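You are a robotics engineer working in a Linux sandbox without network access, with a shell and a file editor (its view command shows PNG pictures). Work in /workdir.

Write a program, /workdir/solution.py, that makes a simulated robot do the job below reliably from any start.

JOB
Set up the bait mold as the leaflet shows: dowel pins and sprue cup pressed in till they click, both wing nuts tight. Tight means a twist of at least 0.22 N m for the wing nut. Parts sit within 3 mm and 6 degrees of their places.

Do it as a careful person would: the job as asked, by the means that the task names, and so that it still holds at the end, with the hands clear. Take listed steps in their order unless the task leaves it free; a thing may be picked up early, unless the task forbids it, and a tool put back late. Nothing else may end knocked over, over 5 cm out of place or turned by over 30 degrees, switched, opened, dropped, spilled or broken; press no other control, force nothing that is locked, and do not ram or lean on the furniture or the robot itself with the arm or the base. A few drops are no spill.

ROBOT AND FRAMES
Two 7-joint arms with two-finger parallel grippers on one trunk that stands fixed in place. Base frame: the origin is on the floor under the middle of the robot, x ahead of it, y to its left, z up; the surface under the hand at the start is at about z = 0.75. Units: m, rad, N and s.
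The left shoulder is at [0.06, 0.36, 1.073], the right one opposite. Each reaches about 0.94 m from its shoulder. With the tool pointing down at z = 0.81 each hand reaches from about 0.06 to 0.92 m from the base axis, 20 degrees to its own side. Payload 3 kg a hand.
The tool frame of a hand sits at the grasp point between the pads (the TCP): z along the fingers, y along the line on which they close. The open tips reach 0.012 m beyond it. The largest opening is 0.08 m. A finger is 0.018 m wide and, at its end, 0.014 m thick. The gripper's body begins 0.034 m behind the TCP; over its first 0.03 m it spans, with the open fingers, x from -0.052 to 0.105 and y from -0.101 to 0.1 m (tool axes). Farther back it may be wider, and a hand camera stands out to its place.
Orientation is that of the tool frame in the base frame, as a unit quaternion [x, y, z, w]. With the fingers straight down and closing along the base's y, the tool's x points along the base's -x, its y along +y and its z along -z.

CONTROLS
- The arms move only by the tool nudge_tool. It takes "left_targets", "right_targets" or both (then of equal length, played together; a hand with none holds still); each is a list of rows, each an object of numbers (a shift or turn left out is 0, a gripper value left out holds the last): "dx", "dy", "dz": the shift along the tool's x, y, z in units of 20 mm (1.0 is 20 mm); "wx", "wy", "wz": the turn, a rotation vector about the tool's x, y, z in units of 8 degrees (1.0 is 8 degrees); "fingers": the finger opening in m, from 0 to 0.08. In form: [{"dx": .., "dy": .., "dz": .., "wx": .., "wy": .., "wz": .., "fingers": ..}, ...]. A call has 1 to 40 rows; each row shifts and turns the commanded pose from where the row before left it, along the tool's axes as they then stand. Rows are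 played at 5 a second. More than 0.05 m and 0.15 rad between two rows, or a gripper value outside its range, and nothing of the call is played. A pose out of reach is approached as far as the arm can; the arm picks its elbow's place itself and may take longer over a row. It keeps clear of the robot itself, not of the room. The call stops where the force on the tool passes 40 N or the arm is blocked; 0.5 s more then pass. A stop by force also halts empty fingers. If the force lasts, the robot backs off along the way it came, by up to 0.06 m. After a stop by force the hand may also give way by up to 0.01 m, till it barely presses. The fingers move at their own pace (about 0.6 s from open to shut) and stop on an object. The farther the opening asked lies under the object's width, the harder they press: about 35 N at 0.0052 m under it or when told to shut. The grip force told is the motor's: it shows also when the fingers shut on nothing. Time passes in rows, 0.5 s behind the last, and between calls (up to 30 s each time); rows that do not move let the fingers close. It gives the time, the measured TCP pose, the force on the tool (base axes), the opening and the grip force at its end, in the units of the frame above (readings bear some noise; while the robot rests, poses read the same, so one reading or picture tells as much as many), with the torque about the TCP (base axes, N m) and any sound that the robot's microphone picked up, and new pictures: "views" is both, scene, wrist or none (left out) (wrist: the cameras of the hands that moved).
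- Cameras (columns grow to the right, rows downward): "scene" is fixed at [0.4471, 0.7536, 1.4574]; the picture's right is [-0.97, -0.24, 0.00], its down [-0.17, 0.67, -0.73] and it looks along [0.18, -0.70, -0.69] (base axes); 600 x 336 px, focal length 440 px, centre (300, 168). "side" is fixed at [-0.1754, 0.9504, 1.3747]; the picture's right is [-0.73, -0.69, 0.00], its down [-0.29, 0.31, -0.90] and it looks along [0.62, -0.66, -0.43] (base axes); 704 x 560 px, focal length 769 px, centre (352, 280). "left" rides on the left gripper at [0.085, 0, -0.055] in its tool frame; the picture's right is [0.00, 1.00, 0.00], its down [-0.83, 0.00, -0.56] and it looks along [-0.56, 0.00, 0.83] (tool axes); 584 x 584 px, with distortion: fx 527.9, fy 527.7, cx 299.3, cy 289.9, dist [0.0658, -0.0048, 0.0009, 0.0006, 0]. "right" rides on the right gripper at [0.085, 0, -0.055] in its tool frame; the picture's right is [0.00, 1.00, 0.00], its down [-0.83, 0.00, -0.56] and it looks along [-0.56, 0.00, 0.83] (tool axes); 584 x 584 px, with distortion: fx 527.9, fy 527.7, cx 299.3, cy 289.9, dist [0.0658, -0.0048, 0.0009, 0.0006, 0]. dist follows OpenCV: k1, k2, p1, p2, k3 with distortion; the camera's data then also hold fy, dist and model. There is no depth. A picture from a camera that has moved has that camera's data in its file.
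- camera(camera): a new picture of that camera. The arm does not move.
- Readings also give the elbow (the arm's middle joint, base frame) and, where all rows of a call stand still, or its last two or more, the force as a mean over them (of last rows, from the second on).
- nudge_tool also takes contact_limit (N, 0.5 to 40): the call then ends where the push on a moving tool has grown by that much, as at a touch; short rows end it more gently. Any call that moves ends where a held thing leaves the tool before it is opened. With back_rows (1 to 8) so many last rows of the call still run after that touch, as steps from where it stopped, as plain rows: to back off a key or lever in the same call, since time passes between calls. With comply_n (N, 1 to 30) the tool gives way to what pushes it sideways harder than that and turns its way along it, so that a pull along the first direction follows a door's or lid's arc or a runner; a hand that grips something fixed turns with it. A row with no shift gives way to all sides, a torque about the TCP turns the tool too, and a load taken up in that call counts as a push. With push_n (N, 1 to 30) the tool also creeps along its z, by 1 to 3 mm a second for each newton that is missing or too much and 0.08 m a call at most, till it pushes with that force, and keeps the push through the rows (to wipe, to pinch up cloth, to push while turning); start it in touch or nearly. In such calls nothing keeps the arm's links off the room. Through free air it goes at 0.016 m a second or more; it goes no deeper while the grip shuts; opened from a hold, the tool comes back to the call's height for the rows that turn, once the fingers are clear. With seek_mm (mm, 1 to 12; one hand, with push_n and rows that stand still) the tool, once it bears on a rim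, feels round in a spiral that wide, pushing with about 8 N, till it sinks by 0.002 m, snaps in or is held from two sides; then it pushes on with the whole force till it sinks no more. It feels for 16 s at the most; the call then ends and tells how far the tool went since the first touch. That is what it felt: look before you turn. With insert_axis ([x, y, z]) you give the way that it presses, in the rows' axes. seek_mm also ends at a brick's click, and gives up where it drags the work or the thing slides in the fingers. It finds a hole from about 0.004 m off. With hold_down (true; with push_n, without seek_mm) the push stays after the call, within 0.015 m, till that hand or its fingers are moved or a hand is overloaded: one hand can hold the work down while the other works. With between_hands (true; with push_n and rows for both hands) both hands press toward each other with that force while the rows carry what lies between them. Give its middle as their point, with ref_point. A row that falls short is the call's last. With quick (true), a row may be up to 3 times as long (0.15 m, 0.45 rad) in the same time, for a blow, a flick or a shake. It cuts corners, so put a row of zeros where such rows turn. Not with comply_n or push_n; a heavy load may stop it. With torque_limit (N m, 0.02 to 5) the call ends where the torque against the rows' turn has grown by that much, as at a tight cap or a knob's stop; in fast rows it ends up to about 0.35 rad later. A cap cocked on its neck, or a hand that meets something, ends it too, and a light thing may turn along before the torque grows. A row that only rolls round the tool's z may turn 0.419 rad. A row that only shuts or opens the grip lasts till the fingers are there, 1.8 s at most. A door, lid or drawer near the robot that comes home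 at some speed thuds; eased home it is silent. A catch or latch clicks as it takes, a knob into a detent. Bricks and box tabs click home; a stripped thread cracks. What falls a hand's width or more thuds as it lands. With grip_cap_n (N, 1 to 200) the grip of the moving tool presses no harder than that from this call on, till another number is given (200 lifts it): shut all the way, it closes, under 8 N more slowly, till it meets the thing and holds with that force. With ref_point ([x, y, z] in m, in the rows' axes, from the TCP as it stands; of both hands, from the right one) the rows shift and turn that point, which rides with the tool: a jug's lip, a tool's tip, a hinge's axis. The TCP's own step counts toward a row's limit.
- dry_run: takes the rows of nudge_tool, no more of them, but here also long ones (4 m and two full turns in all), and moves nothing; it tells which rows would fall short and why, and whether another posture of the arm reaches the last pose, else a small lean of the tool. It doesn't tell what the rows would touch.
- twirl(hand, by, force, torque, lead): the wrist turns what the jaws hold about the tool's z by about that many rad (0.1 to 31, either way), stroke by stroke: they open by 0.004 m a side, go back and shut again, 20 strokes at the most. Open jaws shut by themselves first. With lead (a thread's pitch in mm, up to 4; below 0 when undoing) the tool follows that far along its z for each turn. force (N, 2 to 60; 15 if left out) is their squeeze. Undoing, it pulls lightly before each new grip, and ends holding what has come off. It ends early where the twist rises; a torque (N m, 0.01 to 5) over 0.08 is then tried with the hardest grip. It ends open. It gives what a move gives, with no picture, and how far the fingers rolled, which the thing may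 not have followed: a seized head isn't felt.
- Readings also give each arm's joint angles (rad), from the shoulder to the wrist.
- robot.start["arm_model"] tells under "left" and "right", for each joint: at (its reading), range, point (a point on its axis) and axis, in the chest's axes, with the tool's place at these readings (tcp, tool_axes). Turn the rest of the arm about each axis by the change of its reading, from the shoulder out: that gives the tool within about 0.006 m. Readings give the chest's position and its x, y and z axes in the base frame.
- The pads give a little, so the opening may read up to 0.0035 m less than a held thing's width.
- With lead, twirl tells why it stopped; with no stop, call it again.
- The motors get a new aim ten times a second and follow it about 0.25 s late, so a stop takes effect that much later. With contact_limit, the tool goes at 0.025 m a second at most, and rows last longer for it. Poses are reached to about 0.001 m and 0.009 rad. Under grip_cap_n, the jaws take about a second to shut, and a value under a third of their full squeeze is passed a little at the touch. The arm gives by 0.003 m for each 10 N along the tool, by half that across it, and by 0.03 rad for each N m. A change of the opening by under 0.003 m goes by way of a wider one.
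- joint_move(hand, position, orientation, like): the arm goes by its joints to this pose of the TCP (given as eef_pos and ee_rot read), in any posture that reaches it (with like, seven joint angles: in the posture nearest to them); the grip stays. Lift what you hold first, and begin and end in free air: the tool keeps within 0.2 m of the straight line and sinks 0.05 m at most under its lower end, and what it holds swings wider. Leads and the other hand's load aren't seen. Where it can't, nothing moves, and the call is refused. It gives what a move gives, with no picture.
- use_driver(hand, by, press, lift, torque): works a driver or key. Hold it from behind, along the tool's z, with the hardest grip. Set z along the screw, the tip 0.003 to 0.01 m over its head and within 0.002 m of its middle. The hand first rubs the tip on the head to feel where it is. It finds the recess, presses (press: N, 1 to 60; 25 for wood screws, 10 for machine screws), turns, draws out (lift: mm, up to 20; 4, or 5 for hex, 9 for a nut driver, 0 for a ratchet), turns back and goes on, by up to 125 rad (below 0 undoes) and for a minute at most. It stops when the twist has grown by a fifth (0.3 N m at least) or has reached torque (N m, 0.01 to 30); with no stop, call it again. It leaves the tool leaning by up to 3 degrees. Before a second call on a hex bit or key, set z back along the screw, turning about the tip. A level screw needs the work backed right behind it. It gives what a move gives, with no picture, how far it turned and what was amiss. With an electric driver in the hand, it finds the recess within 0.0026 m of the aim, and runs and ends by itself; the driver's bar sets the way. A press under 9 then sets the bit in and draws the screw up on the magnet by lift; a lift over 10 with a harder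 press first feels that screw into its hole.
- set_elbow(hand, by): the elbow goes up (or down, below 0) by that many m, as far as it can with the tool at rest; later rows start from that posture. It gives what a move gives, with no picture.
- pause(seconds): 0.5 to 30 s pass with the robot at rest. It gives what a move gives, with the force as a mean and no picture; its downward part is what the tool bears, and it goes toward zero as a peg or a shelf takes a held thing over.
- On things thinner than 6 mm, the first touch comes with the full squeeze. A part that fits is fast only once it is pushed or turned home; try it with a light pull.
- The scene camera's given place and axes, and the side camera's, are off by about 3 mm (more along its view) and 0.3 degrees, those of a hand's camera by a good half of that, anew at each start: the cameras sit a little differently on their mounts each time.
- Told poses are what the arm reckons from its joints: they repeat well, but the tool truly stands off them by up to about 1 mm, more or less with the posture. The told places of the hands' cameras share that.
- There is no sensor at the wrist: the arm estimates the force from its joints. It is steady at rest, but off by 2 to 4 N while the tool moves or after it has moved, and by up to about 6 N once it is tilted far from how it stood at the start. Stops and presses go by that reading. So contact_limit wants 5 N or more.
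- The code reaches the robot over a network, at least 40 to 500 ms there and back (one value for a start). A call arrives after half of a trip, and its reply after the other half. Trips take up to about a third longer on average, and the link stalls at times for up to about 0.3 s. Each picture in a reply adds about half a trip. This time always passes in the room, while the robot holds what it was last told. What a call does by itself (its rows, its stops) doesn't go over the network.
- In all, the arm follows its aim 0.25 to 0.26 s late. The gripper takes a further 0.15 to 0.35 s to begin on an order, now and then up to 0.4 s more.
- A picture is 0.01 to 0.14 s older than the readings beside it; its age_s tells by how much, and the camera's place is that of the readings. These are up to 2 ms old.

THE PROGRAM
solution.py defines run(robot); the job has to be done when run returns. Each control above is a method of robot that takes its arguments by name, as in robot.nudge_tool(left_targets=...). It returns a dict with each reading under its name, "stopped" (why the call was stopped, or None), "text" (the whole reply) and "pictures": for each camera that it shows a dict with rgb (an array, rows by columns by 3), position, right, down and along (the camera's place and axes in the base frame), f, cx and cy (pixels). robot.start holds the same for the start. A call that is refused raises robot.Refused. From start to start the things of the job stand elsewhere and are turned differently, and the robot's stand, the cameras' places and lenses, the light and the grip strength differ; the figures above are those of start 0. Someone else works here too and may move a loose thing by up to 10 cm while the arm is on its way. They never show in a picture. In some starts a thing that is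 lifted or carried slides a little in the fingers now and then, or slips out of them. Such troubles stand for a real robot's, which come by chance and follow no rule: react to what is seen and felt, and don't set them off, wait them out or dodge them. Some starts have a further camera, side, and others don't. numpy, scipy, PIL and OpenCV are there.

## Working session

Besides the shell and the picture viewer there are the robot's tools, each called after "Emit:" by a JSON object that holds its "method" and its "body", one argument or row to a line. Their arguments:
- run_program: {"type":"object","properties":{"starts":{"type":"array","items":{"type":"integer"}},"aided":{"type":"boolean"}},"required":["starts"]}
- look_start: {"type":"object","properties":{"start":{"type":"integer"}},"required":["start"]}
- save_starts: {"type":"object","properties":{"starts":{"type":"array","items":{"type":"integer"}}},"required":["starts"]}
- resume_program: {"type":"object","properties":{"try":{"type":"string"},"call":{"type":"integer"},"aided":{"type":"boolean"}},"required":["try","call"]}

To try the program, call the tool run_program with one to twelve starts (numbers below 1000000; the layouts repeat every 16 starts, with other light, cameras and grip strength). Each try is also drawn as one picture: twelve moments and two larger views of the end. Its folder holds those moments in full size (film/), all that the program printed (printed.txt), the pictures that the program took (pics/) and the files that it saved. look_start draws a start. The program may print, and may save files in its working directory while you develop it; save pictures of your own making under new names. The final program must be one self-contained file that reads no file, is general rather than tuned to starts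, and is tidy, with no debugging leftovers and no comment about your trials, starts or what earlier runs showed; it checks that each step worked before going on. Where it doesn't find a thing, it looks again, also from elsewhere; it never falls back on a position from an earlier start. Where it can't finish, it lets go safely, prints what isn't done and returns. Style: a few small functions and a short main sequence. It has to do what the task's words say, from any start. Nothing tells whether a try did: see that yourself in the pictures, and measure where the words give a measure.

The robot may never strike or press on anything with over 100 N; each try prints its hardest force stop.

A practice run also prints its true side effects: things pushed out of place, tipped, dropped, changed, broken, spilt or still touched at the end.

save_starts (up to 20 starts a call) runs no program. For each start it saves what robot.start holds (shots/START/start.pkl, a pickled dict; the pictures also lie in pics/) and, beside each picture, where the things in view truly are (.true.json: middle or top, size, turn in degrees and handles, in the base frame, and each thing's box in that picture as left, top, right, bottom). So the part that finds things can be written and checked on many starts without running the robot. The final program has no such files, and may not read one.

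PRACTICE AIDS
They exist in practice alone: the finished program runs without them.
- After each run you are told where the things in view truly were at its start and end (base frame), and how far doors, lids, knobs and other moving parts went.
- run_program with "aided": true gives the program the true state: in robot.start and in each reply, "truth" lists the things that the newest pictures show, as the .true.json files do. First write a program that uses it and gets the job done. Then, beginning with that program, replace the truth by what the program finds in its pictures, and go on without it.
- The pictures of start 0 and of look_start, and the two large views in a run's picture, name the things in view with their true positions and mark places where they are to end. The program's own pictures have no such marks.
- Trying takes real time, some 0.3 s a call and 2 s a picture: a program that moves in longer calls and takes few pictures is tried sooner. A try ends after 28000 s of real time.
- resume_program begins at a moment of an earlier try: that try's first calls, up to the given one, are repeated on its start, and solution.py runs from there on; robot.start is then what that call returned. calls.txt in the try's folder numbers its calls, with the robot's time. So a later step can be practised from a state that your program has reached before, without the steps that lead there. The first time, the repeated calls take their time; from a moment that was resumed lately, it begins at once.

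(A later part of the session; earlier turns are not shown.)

```bash
cd /workdir && cat dev/p4.py dev/p5.py
```

```text
# ---------------------------------------------------------------- the bench

def depth_in(ground, points, pose):
    """How deep the points of a body at a pose reach into the ground."""
    points = moved(pose, points)
    return (ground.at(points) - points[:, 2]).max()


def levelled(pose):
    return shift(*place(pose)) @ turn(z=np.degrees(np.arctan2(pose[1, 0], pose[0, 0])))


class Bench:
    """What is known of the things on the table, and the arms' ways among them."""

    def __init__(self, robot):
        self.arms = [Arm(robot, "right"), Arm(robot, "left")]
        self.working = None  # the arm that is over the table
        pictures = robot.start["pictures"]
        self.board = board_in([View(pictures[name]) for name in ("scene", "side") if name in pictures])
        self.mold = self.board.copy()
        self.leaflet = []
        self.loose = []  # the parts that lie about
        self.decoys = []  # what looked like a part and was none
        self.seated = {}  # for each filled seat, its part's pose in the mold's frame
        self.done = set()  # the seats whose parts are home
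        self.last_seen = place(self.mold)  # where a missing part is first looked for

    def fixtures(self):
        return [(MOLD, self.mold), (PLATE, self.mold), (PADS, self.board), (RACKS, self.board)] + self.leaflet

    def parts(self, *but):
        return ([(seat.kind.shape, self.mold @ pose) for seat, pose in self.seated.items()]
                + [(part.kind.shape, part.pose) for part in self.loose if all(part is not other for other in but)])

    def ground(self, *but):
        """The relief of all known things, but for some loose parts."""
        return Relief(self.board).plus([(BOARD, self.board)] + self.fixtures() + self.parts(*but))

    def forget(self, part):
        self.loose = [other for other in self.loose if other is not part]
        self.last_seen = place(part.pose)

    def unseat(self, seat):
        """Counts a seat's part among the loose ones again."""
        self.done.discard(seat)
        self.loose.append(Part(seat.kind, self.mold @ self.seated.pop(seat)))

    def unexplained(self, view, but=None, bare_mold=True):
        """The view without the known things; with bare_mold, only the outlines of the large fixtures go."""
        margin = max(2, round(1.2 * view.focal[0] / (view.pose[2, 3] - self.board[2, 3] - TABLE_LEVEL)))
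        blot = view.trace if bare_mold else view.cover
        return view.without(sum(blot(*thing, margin) for thing in self.fixtures()) + view.trace(BOARD, self.board, margin + 1)
                            + sum(view.cover(*thing, margin) for thing in [(PADS, self.board)] + self.parts(but)))

    # ------------------------------------------------ moving

    def use(self, arm):
        """Takes the other arm out of the way; with None, both."""
        for other in self.arms:
            if other is not arm and norm(place(other.aim) - place(other.home)) > 20:
                self.follow(other, self.route(other, other.home))
        self.working = arm

    def route(self, arm, goal, opening=0):
        """The stops of a way that passes over all that is known, drawing back from the leaflet if need be."""
        ground = self.ground().widened(10)
        ground.heights = np.maximum(ground.heights, self.board[2, 3] + 2)
        points = hand_points(0, 10 * np.ceil(max(arm.gap, opening) / 10))
        if arm.load:
            points = np.vstack([points, moved(arm.load.pose, arm.load.kind.skin)])
        routes = []
        for edge in self.board[0, 3] + np.array([1000, 70, 0, -80]):
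            stops = [arm.aim, *(shift(x=min(0, edge - pose[0, 3])) @ pose for pose in (arm.aim, goal)), goal]
            level = max(pose[2, 3] + depth_in(ground, points, pose) for pose in arm.path(stops, 15)) + 10
            stops = [raised(pose, max(0, level - pose[2, 3])) for pose in stops] + [goal]
            poses = np.array(arm.path([arm.aim, *stops]))
            beyond = max(arm.stretch(poses).max() - 712, abs(arm.roll(poses)).max() - 158, 0)
            routes.append((len(poses) + level / 20 + 5 * beyond, stops))
        return min(routes, key=lambda each: each[0])[1]

    def follow(self, arm, stops, **options):
        if not arm.go(*stops, step=30 if arm.load else 40, **options):
            raise Trouble(f"the {arm.name} arm was stopped on its way")
        if norm(place(arm.pose) - place(arm.aim)) > 1.5:
            arm.take_place()

    def travel(self, arm, goal, **options):
        self.use(arm)
        self.follow(arm, self.route(arm, goal, options.get("opening", 0)), **options)

    def look(self, arm, pose, **options):
        self.travel(arm, pose, rest=2, views="wrist", **options)
        return arm.view()

    def tour(self, arm, poses):
        """Views from those of the poses that can be reached and are free."""
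        ground = self.ground().widened(10)
        return [self.look(arm, pose) for pose in poses
                if pose is not None and depth_in(ground, hand_points(0, 80), pose) < -10]

    def nearest_arm(self, point):
        return min(self.arms, key=lambda arm: norm((point - arm.shoulder)[:2]) - 60 * (arm is self.working))

    # ------------------------------------------------ looking

    def find_mold(self, arm):
        """Looks for the mold from above, where it was and then around; gives the view that showed it."""
        for offset in sorted(square_grid(200, 200), key=norm):
            near = shift(*offset) @ self.mold
            for view in self.tour(arm, [arm.viewpoint(place(near), 330, 0, -10)]):
                match = mold_in([self.mold_view(arm, view)], near, self.mold_shape())
                if match.share > 0.5 and match.merit > 300:
                    self.mold = levelled(match.pose)
                    return view
        raise Trouble("the mold is not to be found")

    def mold_shape(self):
        return TOP if any(seat.kind is MOLD_TOP for seat in self.seated) else MOLD

    def mold_view(self, arm, view):
        """The view without what hides the mold."""
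        things = [thing for thing in self.parts() if thing[0] is not self.mold_shape()]
        if arm.load:
            things.append((arm.load.kind.shape, arm.pose @ arm.load.pose))
        return view.without(sum(view.cover(*thing, 4) for thing in things))

    def measure_mold(self, arm, view):
        """Takes the mold's pose from a close view; tells whether it was still near its place."""
        match = fit(self.mold_shape(), self.mold, [self.mold_view(arm, view)], (3, 3, 2, 0.15, 0.15, 1.5),
                    (20, 8, 5, 4, 3, 2.5), sway=0.02)
        if match.share > 0.35:
            self.mold = levelled(match.pose)
        return match.share > 0.35

    def survey(self, arm, sweep=0):
        """Views of an arm's side of the table; each further sweep reaches farther and looks from elsewhere."""
        stations = [(60 * (-1) ** (i + sweep), y * (1 + sweep / 4), TABLE_LEVEL)
                    for i, y in enumerate(range(-340, 300, 105), 1) if (y > 0) == (arm.side > 0)]
        return self.tour(arm, [arm.viewpoint(moved(self.board, station), 400, -35 * arm.side * sweep, -15)
                               for station in sorted(stations, key=lambda station: -abs(station[1]))])

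    def calibrate(self, arm):
        """Learns how an arm's camera sits by looking at the mold from all round; gives the wide views."""
        for _ in range(3):
            wide = [self.find_mold(arm)] + self.survey(arm)
            target = moved(self.mold, (0, 35 * arm.side, 0))
            close = self.tour(arm, [arm.viewpoint(target, distance, -arm.side * heading, pitch) for distance, heading, pitch
                                    in ((210, 0, 0), (170, 90, 0), (210, 180, 0), (190, 120, -25))])
            match = fit(MOLD, self.mold, wide + close, (10, 10, 5, 0.3, 0.3, 3), (24, 12, 6, 4, 2.5, 2, 2),
                        sway=0.25, calibrate=arm)
            if match.share > 0.5:
                arm.sag = 0 if arm is self.arms[0] else self.board[2, 3] - match.pose[2, 3]
                self.mold = raised(levelled(match.pose), arm.sag)
                self.board[2, 3] = self.mold[2, 3]
                return wide
            arm.mount = np.eye(4)
        raise Trouble("the pictures of the mold do not agree")

    def explore(self):
        views = [view for arm in self.arms for view in self.calibrate(arm)]
        self.board = levelled(best(fit(BOARD, start, views, (10, 10, 0.02, 0.02, 0.02, 2), (24, 12, 6, 4), sway=0.7)
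                                   for start in (self.mold, self.board)).pose)
        self.leaflet = [(LEAFLET, leaflet_in(views, self.board).pose)]
        self.take_stock(views)

    def take_stock(self, views, bare_mold=False):
        """Searches views for the parts that are neither seated nor known."""
        wanted = collections.Counter(seat.kind for seat in SEATS if seat not in self.seated)
        wanted.subtract(part.kind for part in self.loose)
        views = [self.unexplained(view, bare_mold=bare_mold) for view in views]
        views = [view.without(sum(view.cover(part.kind.shape, part.pose) for part in self.decoys)) for view in views]
        self.loose += [Part(kind, match.pose) for kind, match in search(wanted, views, self.ground())]


# ---------------------------------------------------------------- choosing a grip

# goal: the part's pose where it is let go; seat: the one it goes into there, if any
Plan = collections.namedtuple("Plan", "arm part grip opening goal seat", defaults=[None])
RELEASE = 6  # how far the fingers open to let a part go


def free_grips(part, ground):
    """The grips that fit among a part's neighbours, as (grip, opening, cost)."""
    reliefs = [(ground.widened(6), 18, 0), (ground.widened(2), 9, 3)]
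    for grip in part.kind.holds:
        pose = part.pose @ grip.pose
        if lean_of(pose) < 52 and abs(pose[2, 1]) < 0.45:
            for relief, room, cost in reliefs:
                if depth_in(relief, hand_points(grip.gap, grip.gap + room), pose) < 0:
                    yield grip, grip.gap + room, grip.cost + cost + 20 * abs(pose[2, 1])
                    break


def choose(bench, part, ground, goals, costs, most_lean, whim):
    """The easiest plan to take a part to one of the goals, or None. With whim, less easy ones have a chance."""
    holds = list(free_grips(part, ground))
    if not holds or not goals:
        return None
    tools = np.array([grip.pose for grip, _, _ in holds])
    picks, puts = part.pose @ tools, np.array(goals)[None] @ tools[:, None]
    lowest = functools.reduce(np.minimum, (puts[..., 2, :] @ [*corner, 1] for corner in WRIST.corners))
    costs = np.where((lean_of(puts) > most_lean) | (lowest < bench.board[2, 3] + BOARD_LEVEL), np.inf, costs)
    likes = np.array([cost for _, _, cost in holds]) + whim * np.random.rand(len(holds))
    totals = np.array([(likes + arm.strain(picks) + arm.strain(raised(picks, 60)) + 3 * (arm is not bench.working))[:, None]
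                       + arm.strain(puts) + arm.strain(raised(puts, 60)) + costs for arm in bench.arms])
    refusals = 0
    for index in np.argsort(totals, None)[:min(np.isfinite(totals).sum(), 40000)]:
        side, hold, goal = np.unravel_index(index, totals.shape)
        arm, (grip, opening, _), pick, put = bench.arms[side], holds[hold], picks[hold], puts[hold, goal]
        if np.isfinite(totals[side, hold, goal]) and depth_in(ground, hand_points(grip.gap, grip.gap + RELEASE), put) < 0:
            bench.use(arm)
            if not arm.could_go(raised(pick, 60), pick):
                totals[side, hold] = np.inf
            elif arm.could_go(raised(pick, 60), raised(put, 60), put):
                return Plan(arm, part, grip, opening, goals[goal])
            refusals += 1
            if refusals > 60:
                break
    return None


def plan_to_seat(bench, part, ground, seat, whim):
    goals = [bench.mold @ raised(shift(*seat.spot), seat.loose) @ spin for spin in seat.kind.spins]
    plan = choose(bench, part, ground, goals, 0, 35, whim)
    return plan and plan._replace(seat=seat)


def free_spots(bench, part, count=4):
    """Bare places on the work board, far from other things and from the seats, and near the mold."""
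    ground = bench.ground(part).plus((seat.kind.shape, bench.mold @ shift(*seat.spot)) for seat in SEATS)
    level = bench.board[2, 3] + BOARD_LEVEL
    room = cv2.distanceTransform((abs(ground.heights - level) < 1).astype(np.uint8), cv2.DIST_L2, 5) * ground.CELL
    spots = ground.spots()
    merit = np.minimum(room, 45) - norm(spots - place(bench.mold)[:2], axis=2) / 15 - 1000 * (room < 22)
    merit[norm(spots - place(part.pose)[:2], axis=2) < 30] -= 20
    for _ in range(count):
        spot = spots[np.unravel_index(merit.argmax(), merit.shape)]
        merit[norm(spots - spot, axis=2) < 70] = -2000
        yield np.r_[spot, level]


def lean_from_seated(kind, pose):
    return min(tilt((pose @ inv(spin))[:3, 2]) for spin in kind.spins[::24])


def resting_goals(bench, part, turns, step):
    """The poses at which a part, turned in one of these ways, has room on a free spot."""
    skin, ground = part.kind.skin, bench.ground(part).widened(6)
    turns = headings(step, 360, *(raised(turned, -moved(turned, skin)[:, 2].min()) for turned in turns))
    goals = (shift(*spot) @ turned for spot in free_spots(bench, part) for turned in turns)
    return [goal for goal in goals if depth_in(ground, skin, goal) < 1]


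def least_lean(bench, part, ground):
    """How nearly upright a part could hang under a hand that points straight down."""
    return min((lean_from_seated(part.kind, FINGERS_DOWN @ inv(grip.pose)) for grip, _, _ in free_grips(part, ground)
                if min(arm.strain(part.pose @ grip.pose) for arm in bench.arms) < 14), default=180)


def plan_to_set_down(bench, part, ground, whim):
    """A plan to stand a part on a free spot or else to lay it there so that it can be stood up next."""
    kind = part.kind
    most = np.clip(lean_from_seated(kind, part.pose) - 55, 1, kind.topples)
    turns = [turned for turned in (turn(x=x) for x in np.arange(0, 360, 2.5)) if lean_from_seated(kind, turned) <= most]
    goals = resting_goals(bench, part, turns, 15)
    plan = choose(bench, part, ground, goals, [1.5 * lean_from_seated(kind, goal) for goal in goals], 66, whim)
    if plan or most == 1:
        return plan
    goals = resting_goals(bench, part, [shift(*-place(part.pose)) @ part.pose, turn(x=98), turn(x=-98)], 30)
    return choose(bench, part, ground, goals, [least_lean(bench, Part(kind, goal), ground) for goal in goals], 66, whim)


def in_the_way(bench, plan):
    """A loose part that the hand or the carried part would touch, or None."""
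    part, grip = plan.part, plan.grip
    points = np.vstack([moved(part.pose @ grip.pose, hand_points(grip.gap, plan.opening)), moved(plan.goal, part.kind.skin),
                        moved(plan.goal @ grip.pose, hand_points(grip.gap, grip.gap + RELEASE))])
    for other in bench.loose:
        relief = Relief(bench.board, -100).plus([(other.kind.shape, other.pose)]).widened(2)
        if other is not part and depth_in(relief, points, np.eye(4)) > 0:
            return other
    return None


def plan_for(bench, part, seat, whim):
    """A plan that takes a part to its seat or at least to a better place, if need be through other loose parts."""
    grounds = bench.ground(part), bench.ground(*bench.loose)
    plans = itertools.chain((plan_to_seat(bench, part, ground, seat, whim) for ground in grounds if seat),
                            (plan_to_set_down(bench, part, ground, whim) for ground in grounds))
    for plan in filter(None, plans):
        return plan
    raise Trouble(f"there is no way to take hold of the {part.kind.name}")
```

```bash
cd /workdir && cat dev/p6.py
```

```text
# ---------------------------------------------------------------- finding a part and picking it up

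def alike(first, second):
    return norm(place(first) - place(second)) < 5 and abs(first[:3, 2] @ second[:3, 2]) > 0.97


def convincing(kind, match):
    """Tells whether a match is to be believed; the outline of the rods' bright shafts is faint."""
    return match.merit > 25 and match.share > (0.3 if kind.colour is None else 0.24)


def inspect(bench, part):
    """Looks closely at a part from one side after another till two views agree; gives it anew, or None."""
    spot, kind, ground = place(part.pose), part.kind, bench.ground(part)
    arm, views, pose, sure = bench.nearest_arm(spot), [], part.pose, False
    for heading in (0, -80, 60, -150):
        for view in bench.tour(arm, [arm.viewpoint(spot, 120 + 30 * kind.step, arm.side * heading, -10)]):
            views.append(bench.unexplained(view, but=part))
            match = second_thoughts(kind, examine(kind, spot[:2], views, ground, 6), pose, views, ground)
            sure, pose = convincing(kind, match) and alike(match.pose, pose), match.pose
        if len(views) > 1 and (sure or not convincing(kind, match)):
            break
    bench.forget(part)
    if sure:
        bench.loose.append(Part(kind, pose))
    return bench.loose[-1] if sure else None


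def searches(bench):
    """Views in which to search for a missing part: round where it was last seen, then all over the table."""
    spot = np.r_[bench.last_seen[:2], bench.board[2, 3] + TABLE_LEVEL]
    arm = bench.nearest_arm(spot)
    yield bench.tour(arm, [arm.viewpoint(spot, 340, arm.side * heading, -15) for heading in (0, -80, 50)])
    for sweep in range(3):
        views = [view for arm in sorted(bench.arms, key=lambda arm: arm is not bench.working)
                 for view in bench.survey(arm, sweep)]
        bench.loose = []
        yield views


def find(bench, kind, near):
    """A loose part of a kind, freshly seen; of several, the nearest to a point."""
    def candidates():
        return sorted((part for part in bench.loose if part.kind is kind), key=lambda part: norm(place(part.pose) - near))

    for part in candidates():
        if seen := inspect(bench, part):
            return seen
    for views in searches(bench):
        for bare_mold in (False, True):
            bench.take_stock(views, bare_mold)
            for part in candidates():
                if seen := inspect(bench, part):
                    return seen
                bench.decoys.append(part)
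    bench.decoys = []
    raise Trouble(f"no {kind.name} is to be found")


def approach(bench, plan):
    """Brings the open hand over a part and makes sure that it is still there; gives it as it is seen now."""
    arm, part, above = plan.arm, plan.part, raised(plan.part.pose @ plan.grip.pose, 45)
    views = [bench.unexplained(bench.look(arm, above, opening=plan.opening), but=part)]
    match = best(refine(part.kind, stepped(part.pose, [0, 0, 0, 0, 0, heading]), views, (2, 2, 0.1, 0.2, 0.2, 3), unseen=0)
                 for heading in (0, -4, 4))
    if convincing(part.kind, match) and alike(match.pose, part.pose):
        bench.forget(part)
        bench.loose.append(Part(part.kind, match.pose))
    elif (seen := inspect(bench, part)) and alike(seen.pose, part.pose):
        bench.loose[-1] = part
        bench.travel(arm, above)
    else:
        raise Trouble(f"the {part.kind.name} is not where it was")
    return bench.loose[-1]


def lower_around(bench, arm, part, target):
    """Lowers the open fingers round a part. Where the tips have to be very low, they feel for the ground."""
    level, room = target[2, 3], -depth_in(bench.ground(part), fingers(arm.gap, arm.gap).corners, target)
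    arm.settle(raised(target, 30))
    if arm.sink(level + 4, step=3) < 2:
        arm.sink(level - (room + 2.5 if room < 2.5 else 0), step=1)
    if arm.pose[2, 3] > level + 2.5:
        arm.go(raised(target, 45))
        raise Trouble(f"the fingers met something above the {part.kind.name}")
    if arm.reply["stopped"]:
        arm.go(raised(arm.aim, 0.7))


def pick_up(bench, plan):
    arm, grip, part = plan.arm, plan.grip, approach(bench, plan)
    target = part.pose @ grip.pose
    lower_around(bench, arm, part, target)
    miss = place(inv(arm.pose) @ target) * [1, 0, 1]
    arm.grip(0)
    if abs(arm.gap - grip.gap) > 1.5 + grip.gap / 20:
        if arm.gap < 3:
            bench.forget(part)
            bench.decoys.append(part)
        arm.grip(plan.opening)
        arm.go(raised(target, 45))
        raise Trouble(f"the fingers did not close on the {part.kind.name}")
    bench.forget(part)
    arm.load, arm.origin = Part(part.kind, shift(*miss) @ inv(grip.pose)), part.pose
    arm.go(raised(target, 30), step=10)


def let_go(arm):
    """Opens the fingers a little and rises; gives the part as it was left."""
    part, arm.load = Part(arm.load.kind, arm.pose @ arm.load.pose), None
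    arm.grip(arm.gap + RELEASE)
    arm.go(raised(arm.aim, 45), step=15)
    return part


def set_down(bench, arm, goal):
    target = goal @ inv(arm.load.pose)
    bench.travel(arm, raised(target, 12))
    arm.sink(target[2, 3] - 4, force=5, step=1)
    bench.loose.append(let_go(arm))


# ---------------------------------------------------------------- putting a part in

def measure_load(bench, arm, view):
    """Takes from a view how the part sits in the fingers, where it may have slid or turned."""
    kind, held = arm.load
    views = [view.without(sum(view.trace(*thing) for thing in [(MOLD, bench.mold)] + bench.parts()))]
    steady = fit(kind.shape, arm.pose @ held, views, (0.5, 0.2, 0.7, 0.3, 0.7, 1.5), (8, 5, 4, 3, 2.5), arm.pose, 0.02, 0)
    slid = best(fit(kind.shape, arm.pose @ turn(y=angle) @ held, views, (1.5, 0.3, 4, 1, 4, 3), (24, 8, 5, 4, 3, 2.5),
                    arm.pose, 0.02, 0) for angle in (0, -10, 10, -20, 20))
    match = clearly_better(steady, slid)
    if match.merit > 10:
        arm.load = Part(kind, inv(arm.pose) @ match.pose)


def look_at_mold(bench, arm, tool):
    """A view from a pose given in the mold's frame, with the mold measured afresh unless the held top hides it."""
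    for _ in range(2):
        view = bench.look(arm, bench.mold @ tool)
        if (arm.load and arm.load.kind is MOLD_TOP) or bench.measure_mold(arm, view):
            return view
        bench.find_mold(arm)
    raise Trouble("the mold cannot be made out")


def line_up(bench, arm, goal, height):
    """Holds the part at a height over its goal (in the mold's frame); gives the tool's level at that goal."""
    measure_load(bench, arm, look_at_mold(bench, arm, raised(goal @ inv(arm.load.pose), height + 12)))
    target = bench.mold @ goal @ inv(arm.load.pose)
    arm.settle(raised(target, height))
    return target[2, 3]


def put_in(bench, arm, seat, goal):
    for _ in range(3):
        level = line_up(bench, arm, goal, seat.entry + 4)
        allowed = min(seat.entry / 2, 3)
        if arm.sink(level - 1.5, force=7) > allowed + 1.5:
            arm.feel_way_in()
            arm.sink(level - 1.5, force=7)
        if arm.pose[2, 3] < level + allowed:
            let_go(arm)
            bench.seated[seat] = goal
            return
        arm.go(raised(arm.aim, level + seat.entry + 14 - arm.pose[2, 3]), step=10)
    raise Trouble(f"the {seat.name} does not go in")


def stands_in(seat, pose):
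    """Tells whether a part at a pose in the mold's frame is in a seat, if perhaps not yet home."""
    off = place(pose) - seat.spot
    askew = min(norm(rotation_vector(pose @ inv(spin))) for spin in seat.kind.spins)
    return norm(off[:2]) < 1.8 and off[2] < seat.loose + 2.5 and askew < 10


def bring(bench, seat, whim):
    """Finds a part for a seat and puts it in; if need be, it first stands the part up or clears its way."""
    for _ in range(6):
        part = find(bench, seat.kind, moved(bench.mold, seat.spot))
        if stands_in(seat, inv(bench.mold) @ part.pose):
            bench.forget(part)
            bench.seated[seat] = inv(bench.mold) @ part.pose
            return
        plan = plan_for(bench, part, seat, whim)
        if other := in_the_way(bench, plan):
            if not (other := inspect(bench, other)):
                continue
            plan = plan_to_set_down(bench, other, bench.ground(other), whim) or plan
        goal = inv(bench.mold) @ plan.goal
        if plan.seat and seat.kind is MOLD_TOP:
            check_rods(bench, plan.arm, raised(goal @ plan.grip.pose, 70))
        pick_up(bench, plan)
        if plan.seat:
            put_in(bench, plan.arm, seat, goal)
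            return
        set_down(bench, plan.arm, plan.goal)
    raise Trouble(f"the {seat.name} does not come to lie handily")


# ---------------------------------------------------------------- making a part fast and checking it

def upright_tool(bench, spot):
    """The arm and the pose, in the mold's frame, that most easily have the fingers straight down at a spot."""
    tools = shift(*spot) @ np.array(headings(15, 360, FINGERS_DOWN))
    options = [(arm.strain(raised(bench.mold @ tool, 50)) + 3 * (arm is not bench.working)
                + norm(rotation_vector(inv(arm.aim) @ bench.mold @ tool)) / 90, arm, tool)
               for arm in bench.arms for tool in tools]
    return min(options, key=lambda option: option[0])[1:]


def press(bench, seat, clicked):
    """Pushes a part home with the shut fingers."""
    arm, tool = upright_tool(bench, np.add(seat.spot, (0, 0, seat.kind.shape.corners[:, 2].max() + 12)))
    look_at_mold(bench, arm, raised(tool, 30))
    arm.grip(0)
    target, clicks = bench.mold @ tool, arm.clicks
    arm.settle(raised(target, seat.loose + 6))
    for force in (15, 25):
        proud = arm.sink(target[2, 3] - 8, force, step=1) - 8
        clicked = clicked or arm.clicks > clicks
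        if proud < 1.5 and clicked:
            break
    arm.go(raised(target, 30), step=10)
    if abs(proud) > 2:
        bench.unseat(seat)
        raise Trouble(f"the {seat.name} is not home")
    bench.seated[seat] = shift(*(seat.spot - place(bench.seated[seat]))) @ bench.seated[seat]


def nut_on_stud(bench, arm, seat, tool):
    """The pose of the nut on a stud, in the mold's frame."""
    view = look_at_mold(bench, arm, raised(tool, 55))
    views = [view.without(view.trace(TOP, bench.mold))]
    starts = [bench.mold @ raised(shift(*seat.spot), rise) @ turned for rise in (0, 4, 8) for turned in headings(15, 180)]
    match = best(fit(NUT, start, views, (0.4, 0.4, 2, 0.3, 0.3, 10), (5, 4, 3, 2.5), sway=0.1) for start in starts)
    if not convincing(WING_NUT, match):
        bench.unseat(seat)
        raise Trouble(f"the {seat.name} is not on its stud")
    bench.seated[seat] = inv(bench.mold) @ match.pose
    return bench.seated[seat]


LEAD, TIGHT = 1.25, 0.6  # the studs' thread, in mm a turn; the twist that is aimed at, in N m


def twist(arm, slack_torque):
    """Turns a gripped nut clockwise as far as the wrist likes to go; tells whether it became tight."""
    by = arm.roll(arm.aim) + 90
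    if arm.go(arm.aim @ shift(z=LEAD * by / 360) @ turn(z=by), swing=12, torque_limit=0.35):
        return False
    for _ in range(8):
        arm.go(arm.aim @ turn(z=6), rest=3)
        if arm.reading("torque")[2] - slack_torque > TIGHT:
            return True
    return False


def run_down(arm, lowest):
    """Screws the nut between the open fingers down in half turns; tells whether it became tight."""
    level, slack_torques = arm.pose[2, 3], []
    for _ in range(20):
        slack_torques.append(arm.reading("torque")[2])
        start = arm.roll(arm.aim)
        arm.grip(0)
        tight = arm.gap > 11 and twist(arm, np.mean(slack_torques))
        arm.grip(50)
        if tight:
            return True
        level = max(level - LEAD * (start - arm.roll(arm.aim)) / 360, lowest)
        arm.take_place()
        arm.go(raised(arm.aim, level - arm.aim[2, 3]) @ turn(z=-180 * (arm.roll(arm.aim) < -60)), swing=22)
    return False


def tighten(bench, seat):
    """Takes a nut on its stud by the hub, with the wings across the fingers, and screws it tight."""
    arm, tool = upright_tool(bench, seat.spot)
    nut = nut_on_stud(bench, arm, seat, tool)
    hub = bench.mold @ shift(*seat.spot[:2], nut[2, 3] + 14.5) @ levelled(shift(*-place(nut)) @ nut) @ FINGERS_DOWN
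    hub = hub @ turn(z=arm.roll(hub) - (arm.roll(hub) + 70) % 180 + 70)
    bench.travel(arm, raised(hub, 25), opening=50)
    arm.settle(raised(hub, 22))
    arm.sink(hub[2, 3], step=3)
    tight = run_down(arm, moved(bench.mold, seat.spot)[2] + 14.5)
    arm.take_place()
    arm.go(raised(arm.aim, 30))
    if nut_on_stud(bench, arm, seat, tool)[2, 3] > seat.spot[2] + 2.5 or not tight:
        raise Trouble(f"the {seat.name} is not down and tight")


def check_rods(bench, arm, tool):
    """Looks from a pose in the mold's frame whether the rods that were put in lie in their grooves."""
    view = look_at_mold(bench, arm, tool)
    for seat in [seat for seat in bench.seated if seat.kind in (BLUE_ROD, RED_ROD)]:
        home = bench.mold @ shift(*seat.spot)
        match = fit(seat.kind.shape, home, [view], (1, 1, 0.15, 0.1, 0.2, 0.7), (12, 5, 4, 3, 2.5), sway=0.02, unseen=0)
        if view.shows(moved(home, seat.kind.skin)).mean() > 0.6 and (
                match.share < 0.33 or norm(place(match.pose) - place(home)) > 1.8):
            bench.unseat(seat)
            raise Trouble(f"the {seat.name} does not lie in its groove")


def check_top(bench, arm, seat):
    """Looks from two sides whether the top lies flat on the mold."""
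    views = bench.tour(arm, [arm.viewpoint(place(bench.mold), 240, -arm.side * heading, -10) for heading in (0, 90)])
    match = fit(TOP, bench.mold, views, (1, 1, 3, 1, 1, 1), (12, 6, 4, 3, 2.5), sway=0.2)
    if not convincing(MOLD_TOP, match) or abs(moved(inv(bench.mold) @ match.pose, TOP.corners) - TOP.corners).max() > 2.5:
        bench.unseat(seat)
        raise Trouble("the top does not lie flat on the mold")


def install(bench, seat, whim):
    clicks = sum(arm.clicks for arm in bench.arms)
    if seat not in bench.seated:
        bring(bench, seat, whim)
    arm = bench.working
    if seat.kind is WING_NUT:
        tighten(bench, seat)
    elif seat.kind in (DOWEL_PIN, SPRUE_CUP):
        press(bench, seat, sum(arm.clicks for arm in bench.arms) > clicks)
    elif seat.kind is MOLD_TOP:
        check_top(bench, arm, seat)
    else:
        check_rods(bench, arm, inv(bench.mold) @ raised(arm.aim, 25))
    bench.done.add(seat)


# ---------------------------------------------------------------- the job

def empty_hands(bench):
    """Puts back what a hand still holds, and notes where a hand has lost its part."""
    for arm in bench.arms:
        if arm.load:
            load, arm.load = arm.load, None
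            arm.grip(0)
            if arm.gap > 3:
                arm.load = load
                set_down(bench, arm, arm.origin)
            else:
                bench.last_seen = place(arm.pose)
                arm.grip(14)


def set_up(bench):
    """Installs the parts in the leaflet's order, trying each several times."""
    setbacks = collections.Counter()
    while seat := next((seat for seat in SEATS if seat not in bench.done), None):
        try:
            empty_hands(bench)
            install(bench, seat, whim=2 * setbacks[seat])
        except Trouble as trouble:
            print(f"{seat.name}: {trouble}")
            setbacks[seat] += 1
            if setbacks[seat] == 8:
                raise Trouble(f"gave up on the {seat.name}") from trouble


def park(bench):
    empty_hands(bench)
    bench.use(None)


def run(robot):
    bench = Bench(robot)
    for steps in ((Bench.explore, set_up), (park,)):
        try:
            for step in steps:
                step(bench)
        except (Trouble, robot.Refused) as trouble:
            print(f"Stopped: {trouble}")
    left_to_do = [seat.name for seat in SEATS if seat not in bench.done]
    print("Not done: " + ", ".join(left_to_do) if left_to_do else "The mold is set up.")
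```

```bash
cd /workdir && cat dev/p1b.py dev/p2.py
```

```text
# ---------------------------------------------------------------- the things

UP, DOWN = (0, 0, 1), (0, 0, -1)


def hole(x, y, z, radius, facing=UP):
    return circle(x, y, z, radius), facing


def wing(side):
    profile = [(7.7, 3.5), (12.3, 4.6), (18.6, 12), (19.4, 14.5), (18.5, 19), (16.5, 21), (11.5, 20), (6.5, 10.8)]
    return np.array([(side * x, y, z) for x, z in profile for y in (-2, 2)])


def rod(collar, shaft):
    """A core rod along x, with the middle of its handle at the origin."""
    sections = [((7.2, -11), (7.2, 11.3)), ((collar, 20.5), (collar, 24)),
                ((shaft, 11), (shaft, 69 - shaft), (0.7 * shaft, 69 - 0.3 * shaft), (0.2 * shaft, 69))]
    return Shape([moved(turn(y=90), lathe(*section)) for section in sections], spacing=2)


def groove(xs, ys):
    return box(xs, ys, (0,))[[0, 1, 3, 2, 0]], UP


DOWELS, STUDS, SPRUE = ((23, -80), (23, 80)), ((-8, -80), (-8, 80)), (24, 0)
MOLD = Shape([box((-34.8, 34.8), (-94.8, 94.8), (-19, 0))] + [lathe((3.9, 0), (3.9, 26), x=x, y=y) for x, y in STUDS],
             [hole(x, y, 0, 4.9) for x, y in DOWELS] + [groove((26.9, 31.2), (-54, 54))]
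             + [(box((-19, 16), (y + side * half,), (0,)), UP)
                for y, half in ((-51, 7.2), (-17, 5.7), (17, 5.7), (51, 7.2)) for side in (-1, 1)], spacing=3)
TOP = Shape([box((-34.8, 34.8), (-94.8, 94.8), (0, 14)), box((-14.5, -1.8), (-24.8, 24.8), (14, 35.3))],
            [hole(x, y, 14, 4.9) for x, y in DOWELS] + [hole(x, y, 14, 4.4) for x, y in STUDS] + [hole(*SPRUE, 14, 5.9)],
            spacing=3)
PIN = Shape([lathe((3.85, -12.5), (4.85, -11.5), (4.85, 11.5), (3.85, 12.5))])
CUP = Shape([lathe((5.8, 0), (5.8, 10)), lathe((9.8, 10), (11.5, 28))], [hole(0, 0, 28, 3.9)])
NUT = Shape([lathe((8.4, 0), (6.6, 11)), wing(1), wing(-1)], [hole(0, 0, 11, 4), hole(0, 0, 0, 4, DOWN)])
THICK_ROD, THIN_ROD = rod(8.2, 5.3), rod(7, 4)
LEAFLET = Shape([np.vstack([box((0, 193), (-210, 210), (0,)), box((193,), (-210, 210), (265,))])], spacing=10)


def blocks(*sizes):
    """Blocks that stand on the work board, each as (x, y, half length, half width, top)."""
    return Shape([box((x - long, x + long), (y - wide, y + wide), (-26, top)) for x, y, long, wide, top in sizes], spacing=10)


# The work board and what is fixed to it, in the frame that the mold has at its place on the board.
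TABLE_LEVEL, BOARD_LEVEL = -36.3, -26.3
BOARD = Shape([box((-100, 190), (-310, 310), (TABLE_LEVEL, BOARD_LEVEL))], spacing=10)
PLATE = blocks((3.5, 0, 44, 112, -18.5))
PADS = blocks((-50, -235, 10, 10, -18), (-50, -180, 10, 10, -18), (105, -190, 10, 10, -17),
              (20, -255, 2.5, 2.5, -20.5), (20, -185, 2.5, 2.5, -20.5))
RACKS = blocks((140, -68, 40, 3, -18), (140, 68, 40, 3, -18), *[(x, 212, 4, 90, -14.3) for x in (-13, 30)],
               *[(x, y, 4, 16, -11.3) for x in (-13, 30) for y in (168, 212, 256)])


def fingers(closed, opened):
    """The room that the fingers take up between two openings, in the tool frame."""
    finger = np.vstack([box((-9, 9), (closed / 2, opened / 2 + 14), (12,)),
                        box((-11, 11), (closed / 2, opened / 2 + 27), (-34,))])
    return Shape([finger, finger * [1, -1, 1]], spacing=50)


# The gripper's body, its camera and the wrist, with some room to spare.
WRIST = Shape([box((-34, 34), (-107, 107), (-110, -30)), box((-56, 0), (-33, 33), (-90, -45)),
               box((0, 117), (-33, 33), (-92, -48)), lathe((62, -96), (62, -290))], spacing=50)


@functools.cache
def hand_points(closed, opened):
    return np.vstack([fingers(closed, opened).skin(3.5), WRIST.skin(13)])


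# ---------------------------------------------------------------- seeing

class View:
    """A picture without distortion. An arm's picture follows that arm's calibration."""

    def __init__(self, picture, arm=None):
        self.arm = arm
        self.focal = np.array([picture["f"], picture.get("fy", picture["f"])])
        self.centre = np.array([picture["cx"], picture["cy"]])
        self.told = shift(*1000 * np.array(picture["position"]))
        axes = np.transpose([picture["right"], picture["down"], picture["along"]])
        self.told[:3, :3] = Rotation.from_matrix(axes).as_matrix()
        matrix = np.vstack([np.c_[np.diag(self.focal), self.centre], [0, 0, 1]])
        dist = np.array(picture.get("dist", np.zeros(5)), float)
        rgb = picture["rgb"].astype(np.float32)
        self.rgb = cv2.GaussianBlur(cv2.undistort(rgb, matrix, dist), (0, 0), 0.7)
        whole = (cv2.undistort(np.ones(rgb.shape[:2], np.float32), matrix, dist) > 0.99).astype(np.uint8)
        self.clear = cv2.erode(whole, np.ones((7, 7)), borderValue=0)
        self.edges = self.edge_field()
        self.blurs = {}

    def edge_field(self):
        """Per pixel, how surely an edge runs there (0 to 1), as a vector at twice its normal's angle."""
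        fine, coarse = (cv2.GaussianBlur(self.rgb, (0, 0), width) for width in (0.8, 3))
        gx, gy, cx, cy = (cv2.Sobel(image, -1, i, 1 - i) / 8 for image in (fine, coarse) for i in (1, 0))
        xx, yy, xy = (gx * gx).sum(2), (gy * gy).sum(2), (gx * gy).sum(2)
        grain = GRAIN * np.percentile(xx + yy, 25) + (TEXTURE * (fine.sum(2) + 30)) ** 2
        crisp = np.clip(3 - 3.2 * (gx * cx + gy * cy).sum(2) / (xx + yy + 1e-6), 0, 1)  # shadows are soft
        return np.dstack([xx - yy, 2 * xy]) * (crisp / (xx + yy + grain))[..., None]

    @property
    def pose(self):
        return shift(z=self.arm.sag) @ self.told @ self.arm.mount if self.arm else self.told

    def project(self, points, shifts=None):
        """The points' pixels; with shifts, one set of them for each."""
        pose = self.pose
        seen = (points - place(pose)) @ pose[:3, :3]
        if shifts is not None:
            seen = seen + (shifts @ pose[:3, :3])[:, None]
        return seen[..., :2] / np.maximum(seen[..., 2:], 5) * self.focal + self.centre

    def zoom(self, point):
        """Pixels for each mm at a point."""
        return self.focal[0] / norm(point - place(self.pose))

    def sample(self, image, pixels):
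        flat = pixels.reshape(len(pixels), -1, 2).astype(np.float32)
        return cv2.remap(image, flat, None, cv2.INTER_LINEAR).reshape(pixels.shape[:-1] + image.shape[2:])

    def shows(self, points):
        return self.sample(self.clear, self.project(points)) > 0

    def cover(self, shape, pose, margin=3):
        """A picture that is 1 where the shape shows, or within the margin of it."""
        covered = np.zeros_like(self.clear)
        for solid in shape.solids:
            cv2.fillConvexPoly(covered, cv2.convexHull(self.project(moved(pose, solid)).astype(np.int32)), 1)
        return cv2.dilate(covered, np.ones((2 * margin + 1,) * 2))

    def trace(self, shape, pose, margin=4):
        """A picture that is 1 along the shape's edges."""
        traced = np.zeros_like(self.clear)
        points, runs = shape.outline(moved(inv(pose), place(self.pose)))
        ends = self.project(moved(pose, np.stack([points - runs / 2, points + runs / 2], 1)))
        return cv2.polylines(traced, list(ends.astype(np.int32)), False, 1, 2 * margin + 1)

    def outline(self, shape, pose, most=400):
        """The shape's edge in this picture: its points, their pixels, normals and lengths in pixels."""
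        points, runs = shape.outline(moved(inv(pose), place(self.pose)))
        every = len(points) // most + 1
        points, runs = moved(pose, points[::every]), runs[::every] @ pose[:3, :3].T
        pixels = self.project(points)
        runs = self.project(points + runs / 2) - self.project(points - runs / 2)
        lengths = norm(runs, axis=1) + 1e-9
        return points, pixels, runs[:, ::-1] * [1, -1] / lengths[:, None], lengths * every

    def without(self, covered):
        """This view with the covered pixels left out."""
        view = copy.copy(self)
        view.clear, view.blurs = self.clear * (covered == 0), {}
        return view

    def blurred(self, width):
        if width not in self.blurs:
            field = cv2.GaussianBlur(self.edges * self.clear[..., None], (0, 0), width) * max(1, width / 2)
            self.blurs[width] = np.dstack([field, self.clear])
        return self.blurs[width]

    def agreement(self, pixels, normals, lengths, width=1.5):
        """For each set of pixels, how much edge with these normals lies at or near them."""
        weights = np.c_[doubled(normals), np.full(len(normals), -0.15)] * lengths[:, None]
        return self.sample(self.blurred(width), pixels).reshape(len(pixels), -1) @ weights.ravel().astype(np.float32)

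    def nearest_edges(self, pixels, normals, reach):
        """How far along each normal the picture has an edge, and how surely."""
        steps = np.arange(-reach - 1, reach + 1.1, 0.5)
        line = pixels[:, None] + steps[:, None] * normals[:, None]
        sideways = normals[:, None, ::-1] * [1, -1]
        colours = sum(self.sample(self.rgb, line + side * sideways) for side in (-1.5, 0, 1.5)) / 3
        slopes = norm(colours[:, 2:] - colours[:, :-2], axis=2)
        peaks = (slopes[:, 1:-1] > slopes[:, :-2]) & (slopes[:, 1:-1] >= slopes[:, 2:])
        sure = np.maximum((self.sample(self.edges, line[:, 2:-2]) * doubled(normals)[:, None]).sum(2), 0)
        merit = peaks * sure * slopes[:, 1:-1] ** 0.3 * np.exp(-(steps[2:-2] / reach) ** 2)
        rows, best = np.arange(len(pixels)), merit.argmax(1)
        before, peak, after = (slopes[rows, best + i] for i in range(3))
        between = 0.25 * (after - before) / np.maximum(2 * peak - before - after, 1e-6)
        return steps[best + 2] + np.clip(between, -0.25, 0.25), (peaks * sure)[rows, best]

    def misfit(self, shape, pose, reach):
        """For each piece of the shape's edge: how far it lies off the picture's, how surely, its length,
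        its normal, whether it is in sight, and how a step of the pose would move it."""
        points, pixels, normals, lengths = self.outline(shape, pose)
        slide = np.zeros(2)
        if reach > 5:
            slides = square_grid(reach, 2)
            slide = slides[self.agreement(pixels + slides[:, None], normals, lengths).argmax()]
        off, sure = self.nearest_edges(pixels + slide, normals, min(reach, 5))
        clear = self.sample(self.clear, pixels + slide)
        camera = self.pose
        depth = (points - place(camera)) @ camera[:3, 2]
        push = np.c_[normals * self.focal, -((pixels - self.centre) * normals).sum(1)] @ camera[:3, :3].T
        push /= np.maximum(depth, 5)[:, None]
        rate = np.c_[push, np.radians(np.cross(points - place(pose), push))]
        return off + normals @ slide, sure * clear, lengths, normals, clear, rate


GRAIN, TEXTURE = 10, 0.008


def square_grid(reach, step):
    steps = step * np.arange(-(reach // step), reach // step + 1)
    return np.stack(np.meshgrid(steps, steps), -1).reshape(-1, 2)


def doubled(normals):
    return np.c_[normals[:, 0] ** 2 - normals[:, 1] ** 2, 2 * normals[:, 0] * normals[:, 1]]


def step_map(pose, origin):
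    """The matrix that turns a step in a pose's own axes into one about an origin, in base axes."""
    axes = pose[:3, :3]
    lever = np.radians(np.cross(axes.T, origin - place(pose)).T)
    return np.block([[axes, lever], [np.zeros((3, 3)), axes]])


# merit: the length of edge, in pixels, that the pictures bear out beyond chance and in all directions
# share: the part of the edge in sight that they bear out
Match = collections.namedtuple("Match", "pose merit share")


def fit(shape, start, views, slack, reaches=(6, 4, 2.5, 2), axes=np.eye(4), sway=0.4, unseen=0.07, calibrate=None):
    """The pose at which the shape's edges best lie on the pictures' edges.

    slack tells how far the start may be off along and about the given axes, and sway how far each
    camera may be off its told place. unseen is the merit lost for each pixel of edge that is out of
    sight. With calibrate (an arm), that arm's camera mount is fitted too.
    """
    count = len(views)
    sways = np.outer(np.broadcast_to(sway, count), [1, 1, 1, 0.2, 0.2, 0.2])
    stiffness = np.r_[slack, 1.7, 1.7, 1.7, 0.2, 0.2, 0.2, sways.ravel()] ** -2.0
    frame, state = np.kron(np.eye(2), axes[:3, :3]), np.zeros(12 + 6 * count)
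    pose = start
    for reach in reaches:
        found = [view.misfit(shape, stepped(pose, own), reach) for view, own in zip(views, state[12:].reshape(-1, 6))]
        off, sure, lengths, normals, clear, rate = (np.concatenate(column) for column in zip(*found))
        owner = np.repeat(np.arange(count), [len(each[0]) for each in found])
        rates = np.zeros((len(off), len(state)))
        for i, view in enumerate(views):
            mount = -step_map(view.pose, place(pose)) * bool(calibrate)
            rates[owner == i] = rate[owner == i] @ np.c_[frame, mount, np.kron(np.eye(count)[i], np.eye(6))]
        step, spread = np.zeros(len(state)), 0.25 * min(reach, 5)
        for width in np.geomspace(reach, spread, 5):
            weights = sure * np.minimum(lengths, 12) / 8 / (1 + ((off - rates @ step) / width) ** 2)
            pull = rates.T * weights / spread ** 2
            step = np.linalg.solve(pull @ rates + np.diag(stiffness), pull @ off - stiffness * state)
        state += step
        pose = stepped(start, frame @ state[:6])
        if calibrate:
            calibrate.mount = stepped(np.eye(4), state[6:12])
    borne = sure * np.exp(-((off - rates @ step) / 1.2) ** 2)
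    evidence = np.where(clear, lengths * (borne - 0.2), -unseen * np.minimum(lengths, 3))
    weak, strong = np.transpose([np.linalg.eigvalsh((normals.T * evidence * (owner == i)) @ normals) for i in range(count)])
    merit = 2 * np.where(weak > 0, np.sqrt(abs(weak * strong)), weak).sum()
    return Match(pose, merit, borne @ lengths / max(clear @ lengths, 1))


class Relief:
    """The height of whatever stands at each spot around the mold."""
    CELL, CELLS = 2, (480, 620)

    def __init__(self, mold, level=TABLE_LEVEL):
        self.origin = place(mold)[:2] - [380, 620]
        self.front = place(mold)[0] - 195  # nothing is looked for beyond the table's front edge
        self.heights = np.full(self.CELLS, place(mold)[2] + level, np.float32)

    def cells(self, points):
        return np.clip(np.rint((points[..., :2] - self.origin) / self.CELL).astype(int), 0, np.subtract(self.CELLS, 1))

    def spots(self):
        return np.moveaxis(np.indices(self.CELLS), 0, -1) * self.CELL + self.origin

    def at(self, points):
        cells = self.cells(points)
        return self.heights[cells[..., 0], cells[..., 1]]

    def plus(self, things):
        relief = copy.copy(self)
        relief.heights = self.heights.copy()
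        for shape, pose in things:
            back = inv(pose)
            for solid, planes in zip(shape.solids, shape.planes):
                cells = self.cells(moved(pose, solid))
                window = tuple(slice(low, high + 1) for low, high in zip(cells.min(0), cells.max(0)))
                spots = np.moveaxis(np.mgrid[window], 0, -1) * self.CELL + self.origin
                enter, leave = crossing(planes, moved(back, np.insert(spots, 2, 2000, -1)), -back[:3, 2])
                relief.heights[window] = np.maximum(relief.heights[window], np.where(enter < leave, 2000 - enter, 0))
        return relief

    def widened(self, margin):
        relief = copy.copy(self)
        disc = cv2.getStructuringElement(cv2.MORPH_ELLIPSE, (2 * round(margin / self.CELL) + 1,) * 2)
        relief.heights = cv2.dilate(self.heights, disc)
        return relief


def scan(shape, turns, spots, views, ground, blur):
    """For each turn of the shape, where among the spots (x, y) it best rests on the ground; best first."""
    found = []
    for turned in turns:
        low = moved(turned, shape.points[::len(shape.points) // 150 + 1])
        low = low[low[:, 2] < low[:, 2].min() + 11]
        places = np.c_[spots, (ground.at(spots[:, None] + low[:, :2]) - low[:, 2]).max(1)]
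        middle = places.mean(0)
        scores = np.zeros(len(spots))
        for view in views:
            points, _, normals, lengths = view.outline(shape, shift(*middle) @ turned, most=60)
            width = 1.25 ** round(np.log(np.clip(blur * view.zoom(middle), 1.2, 12)) / np.log(1.25))
            scores += view.agreement(view.project(points, places - middle), normals, lengths, width)
        found.append((scores.max(), shift(*places[scores.argmax()]) @ turned))
    return sorted(found, key=lambda each: -each[0])
```

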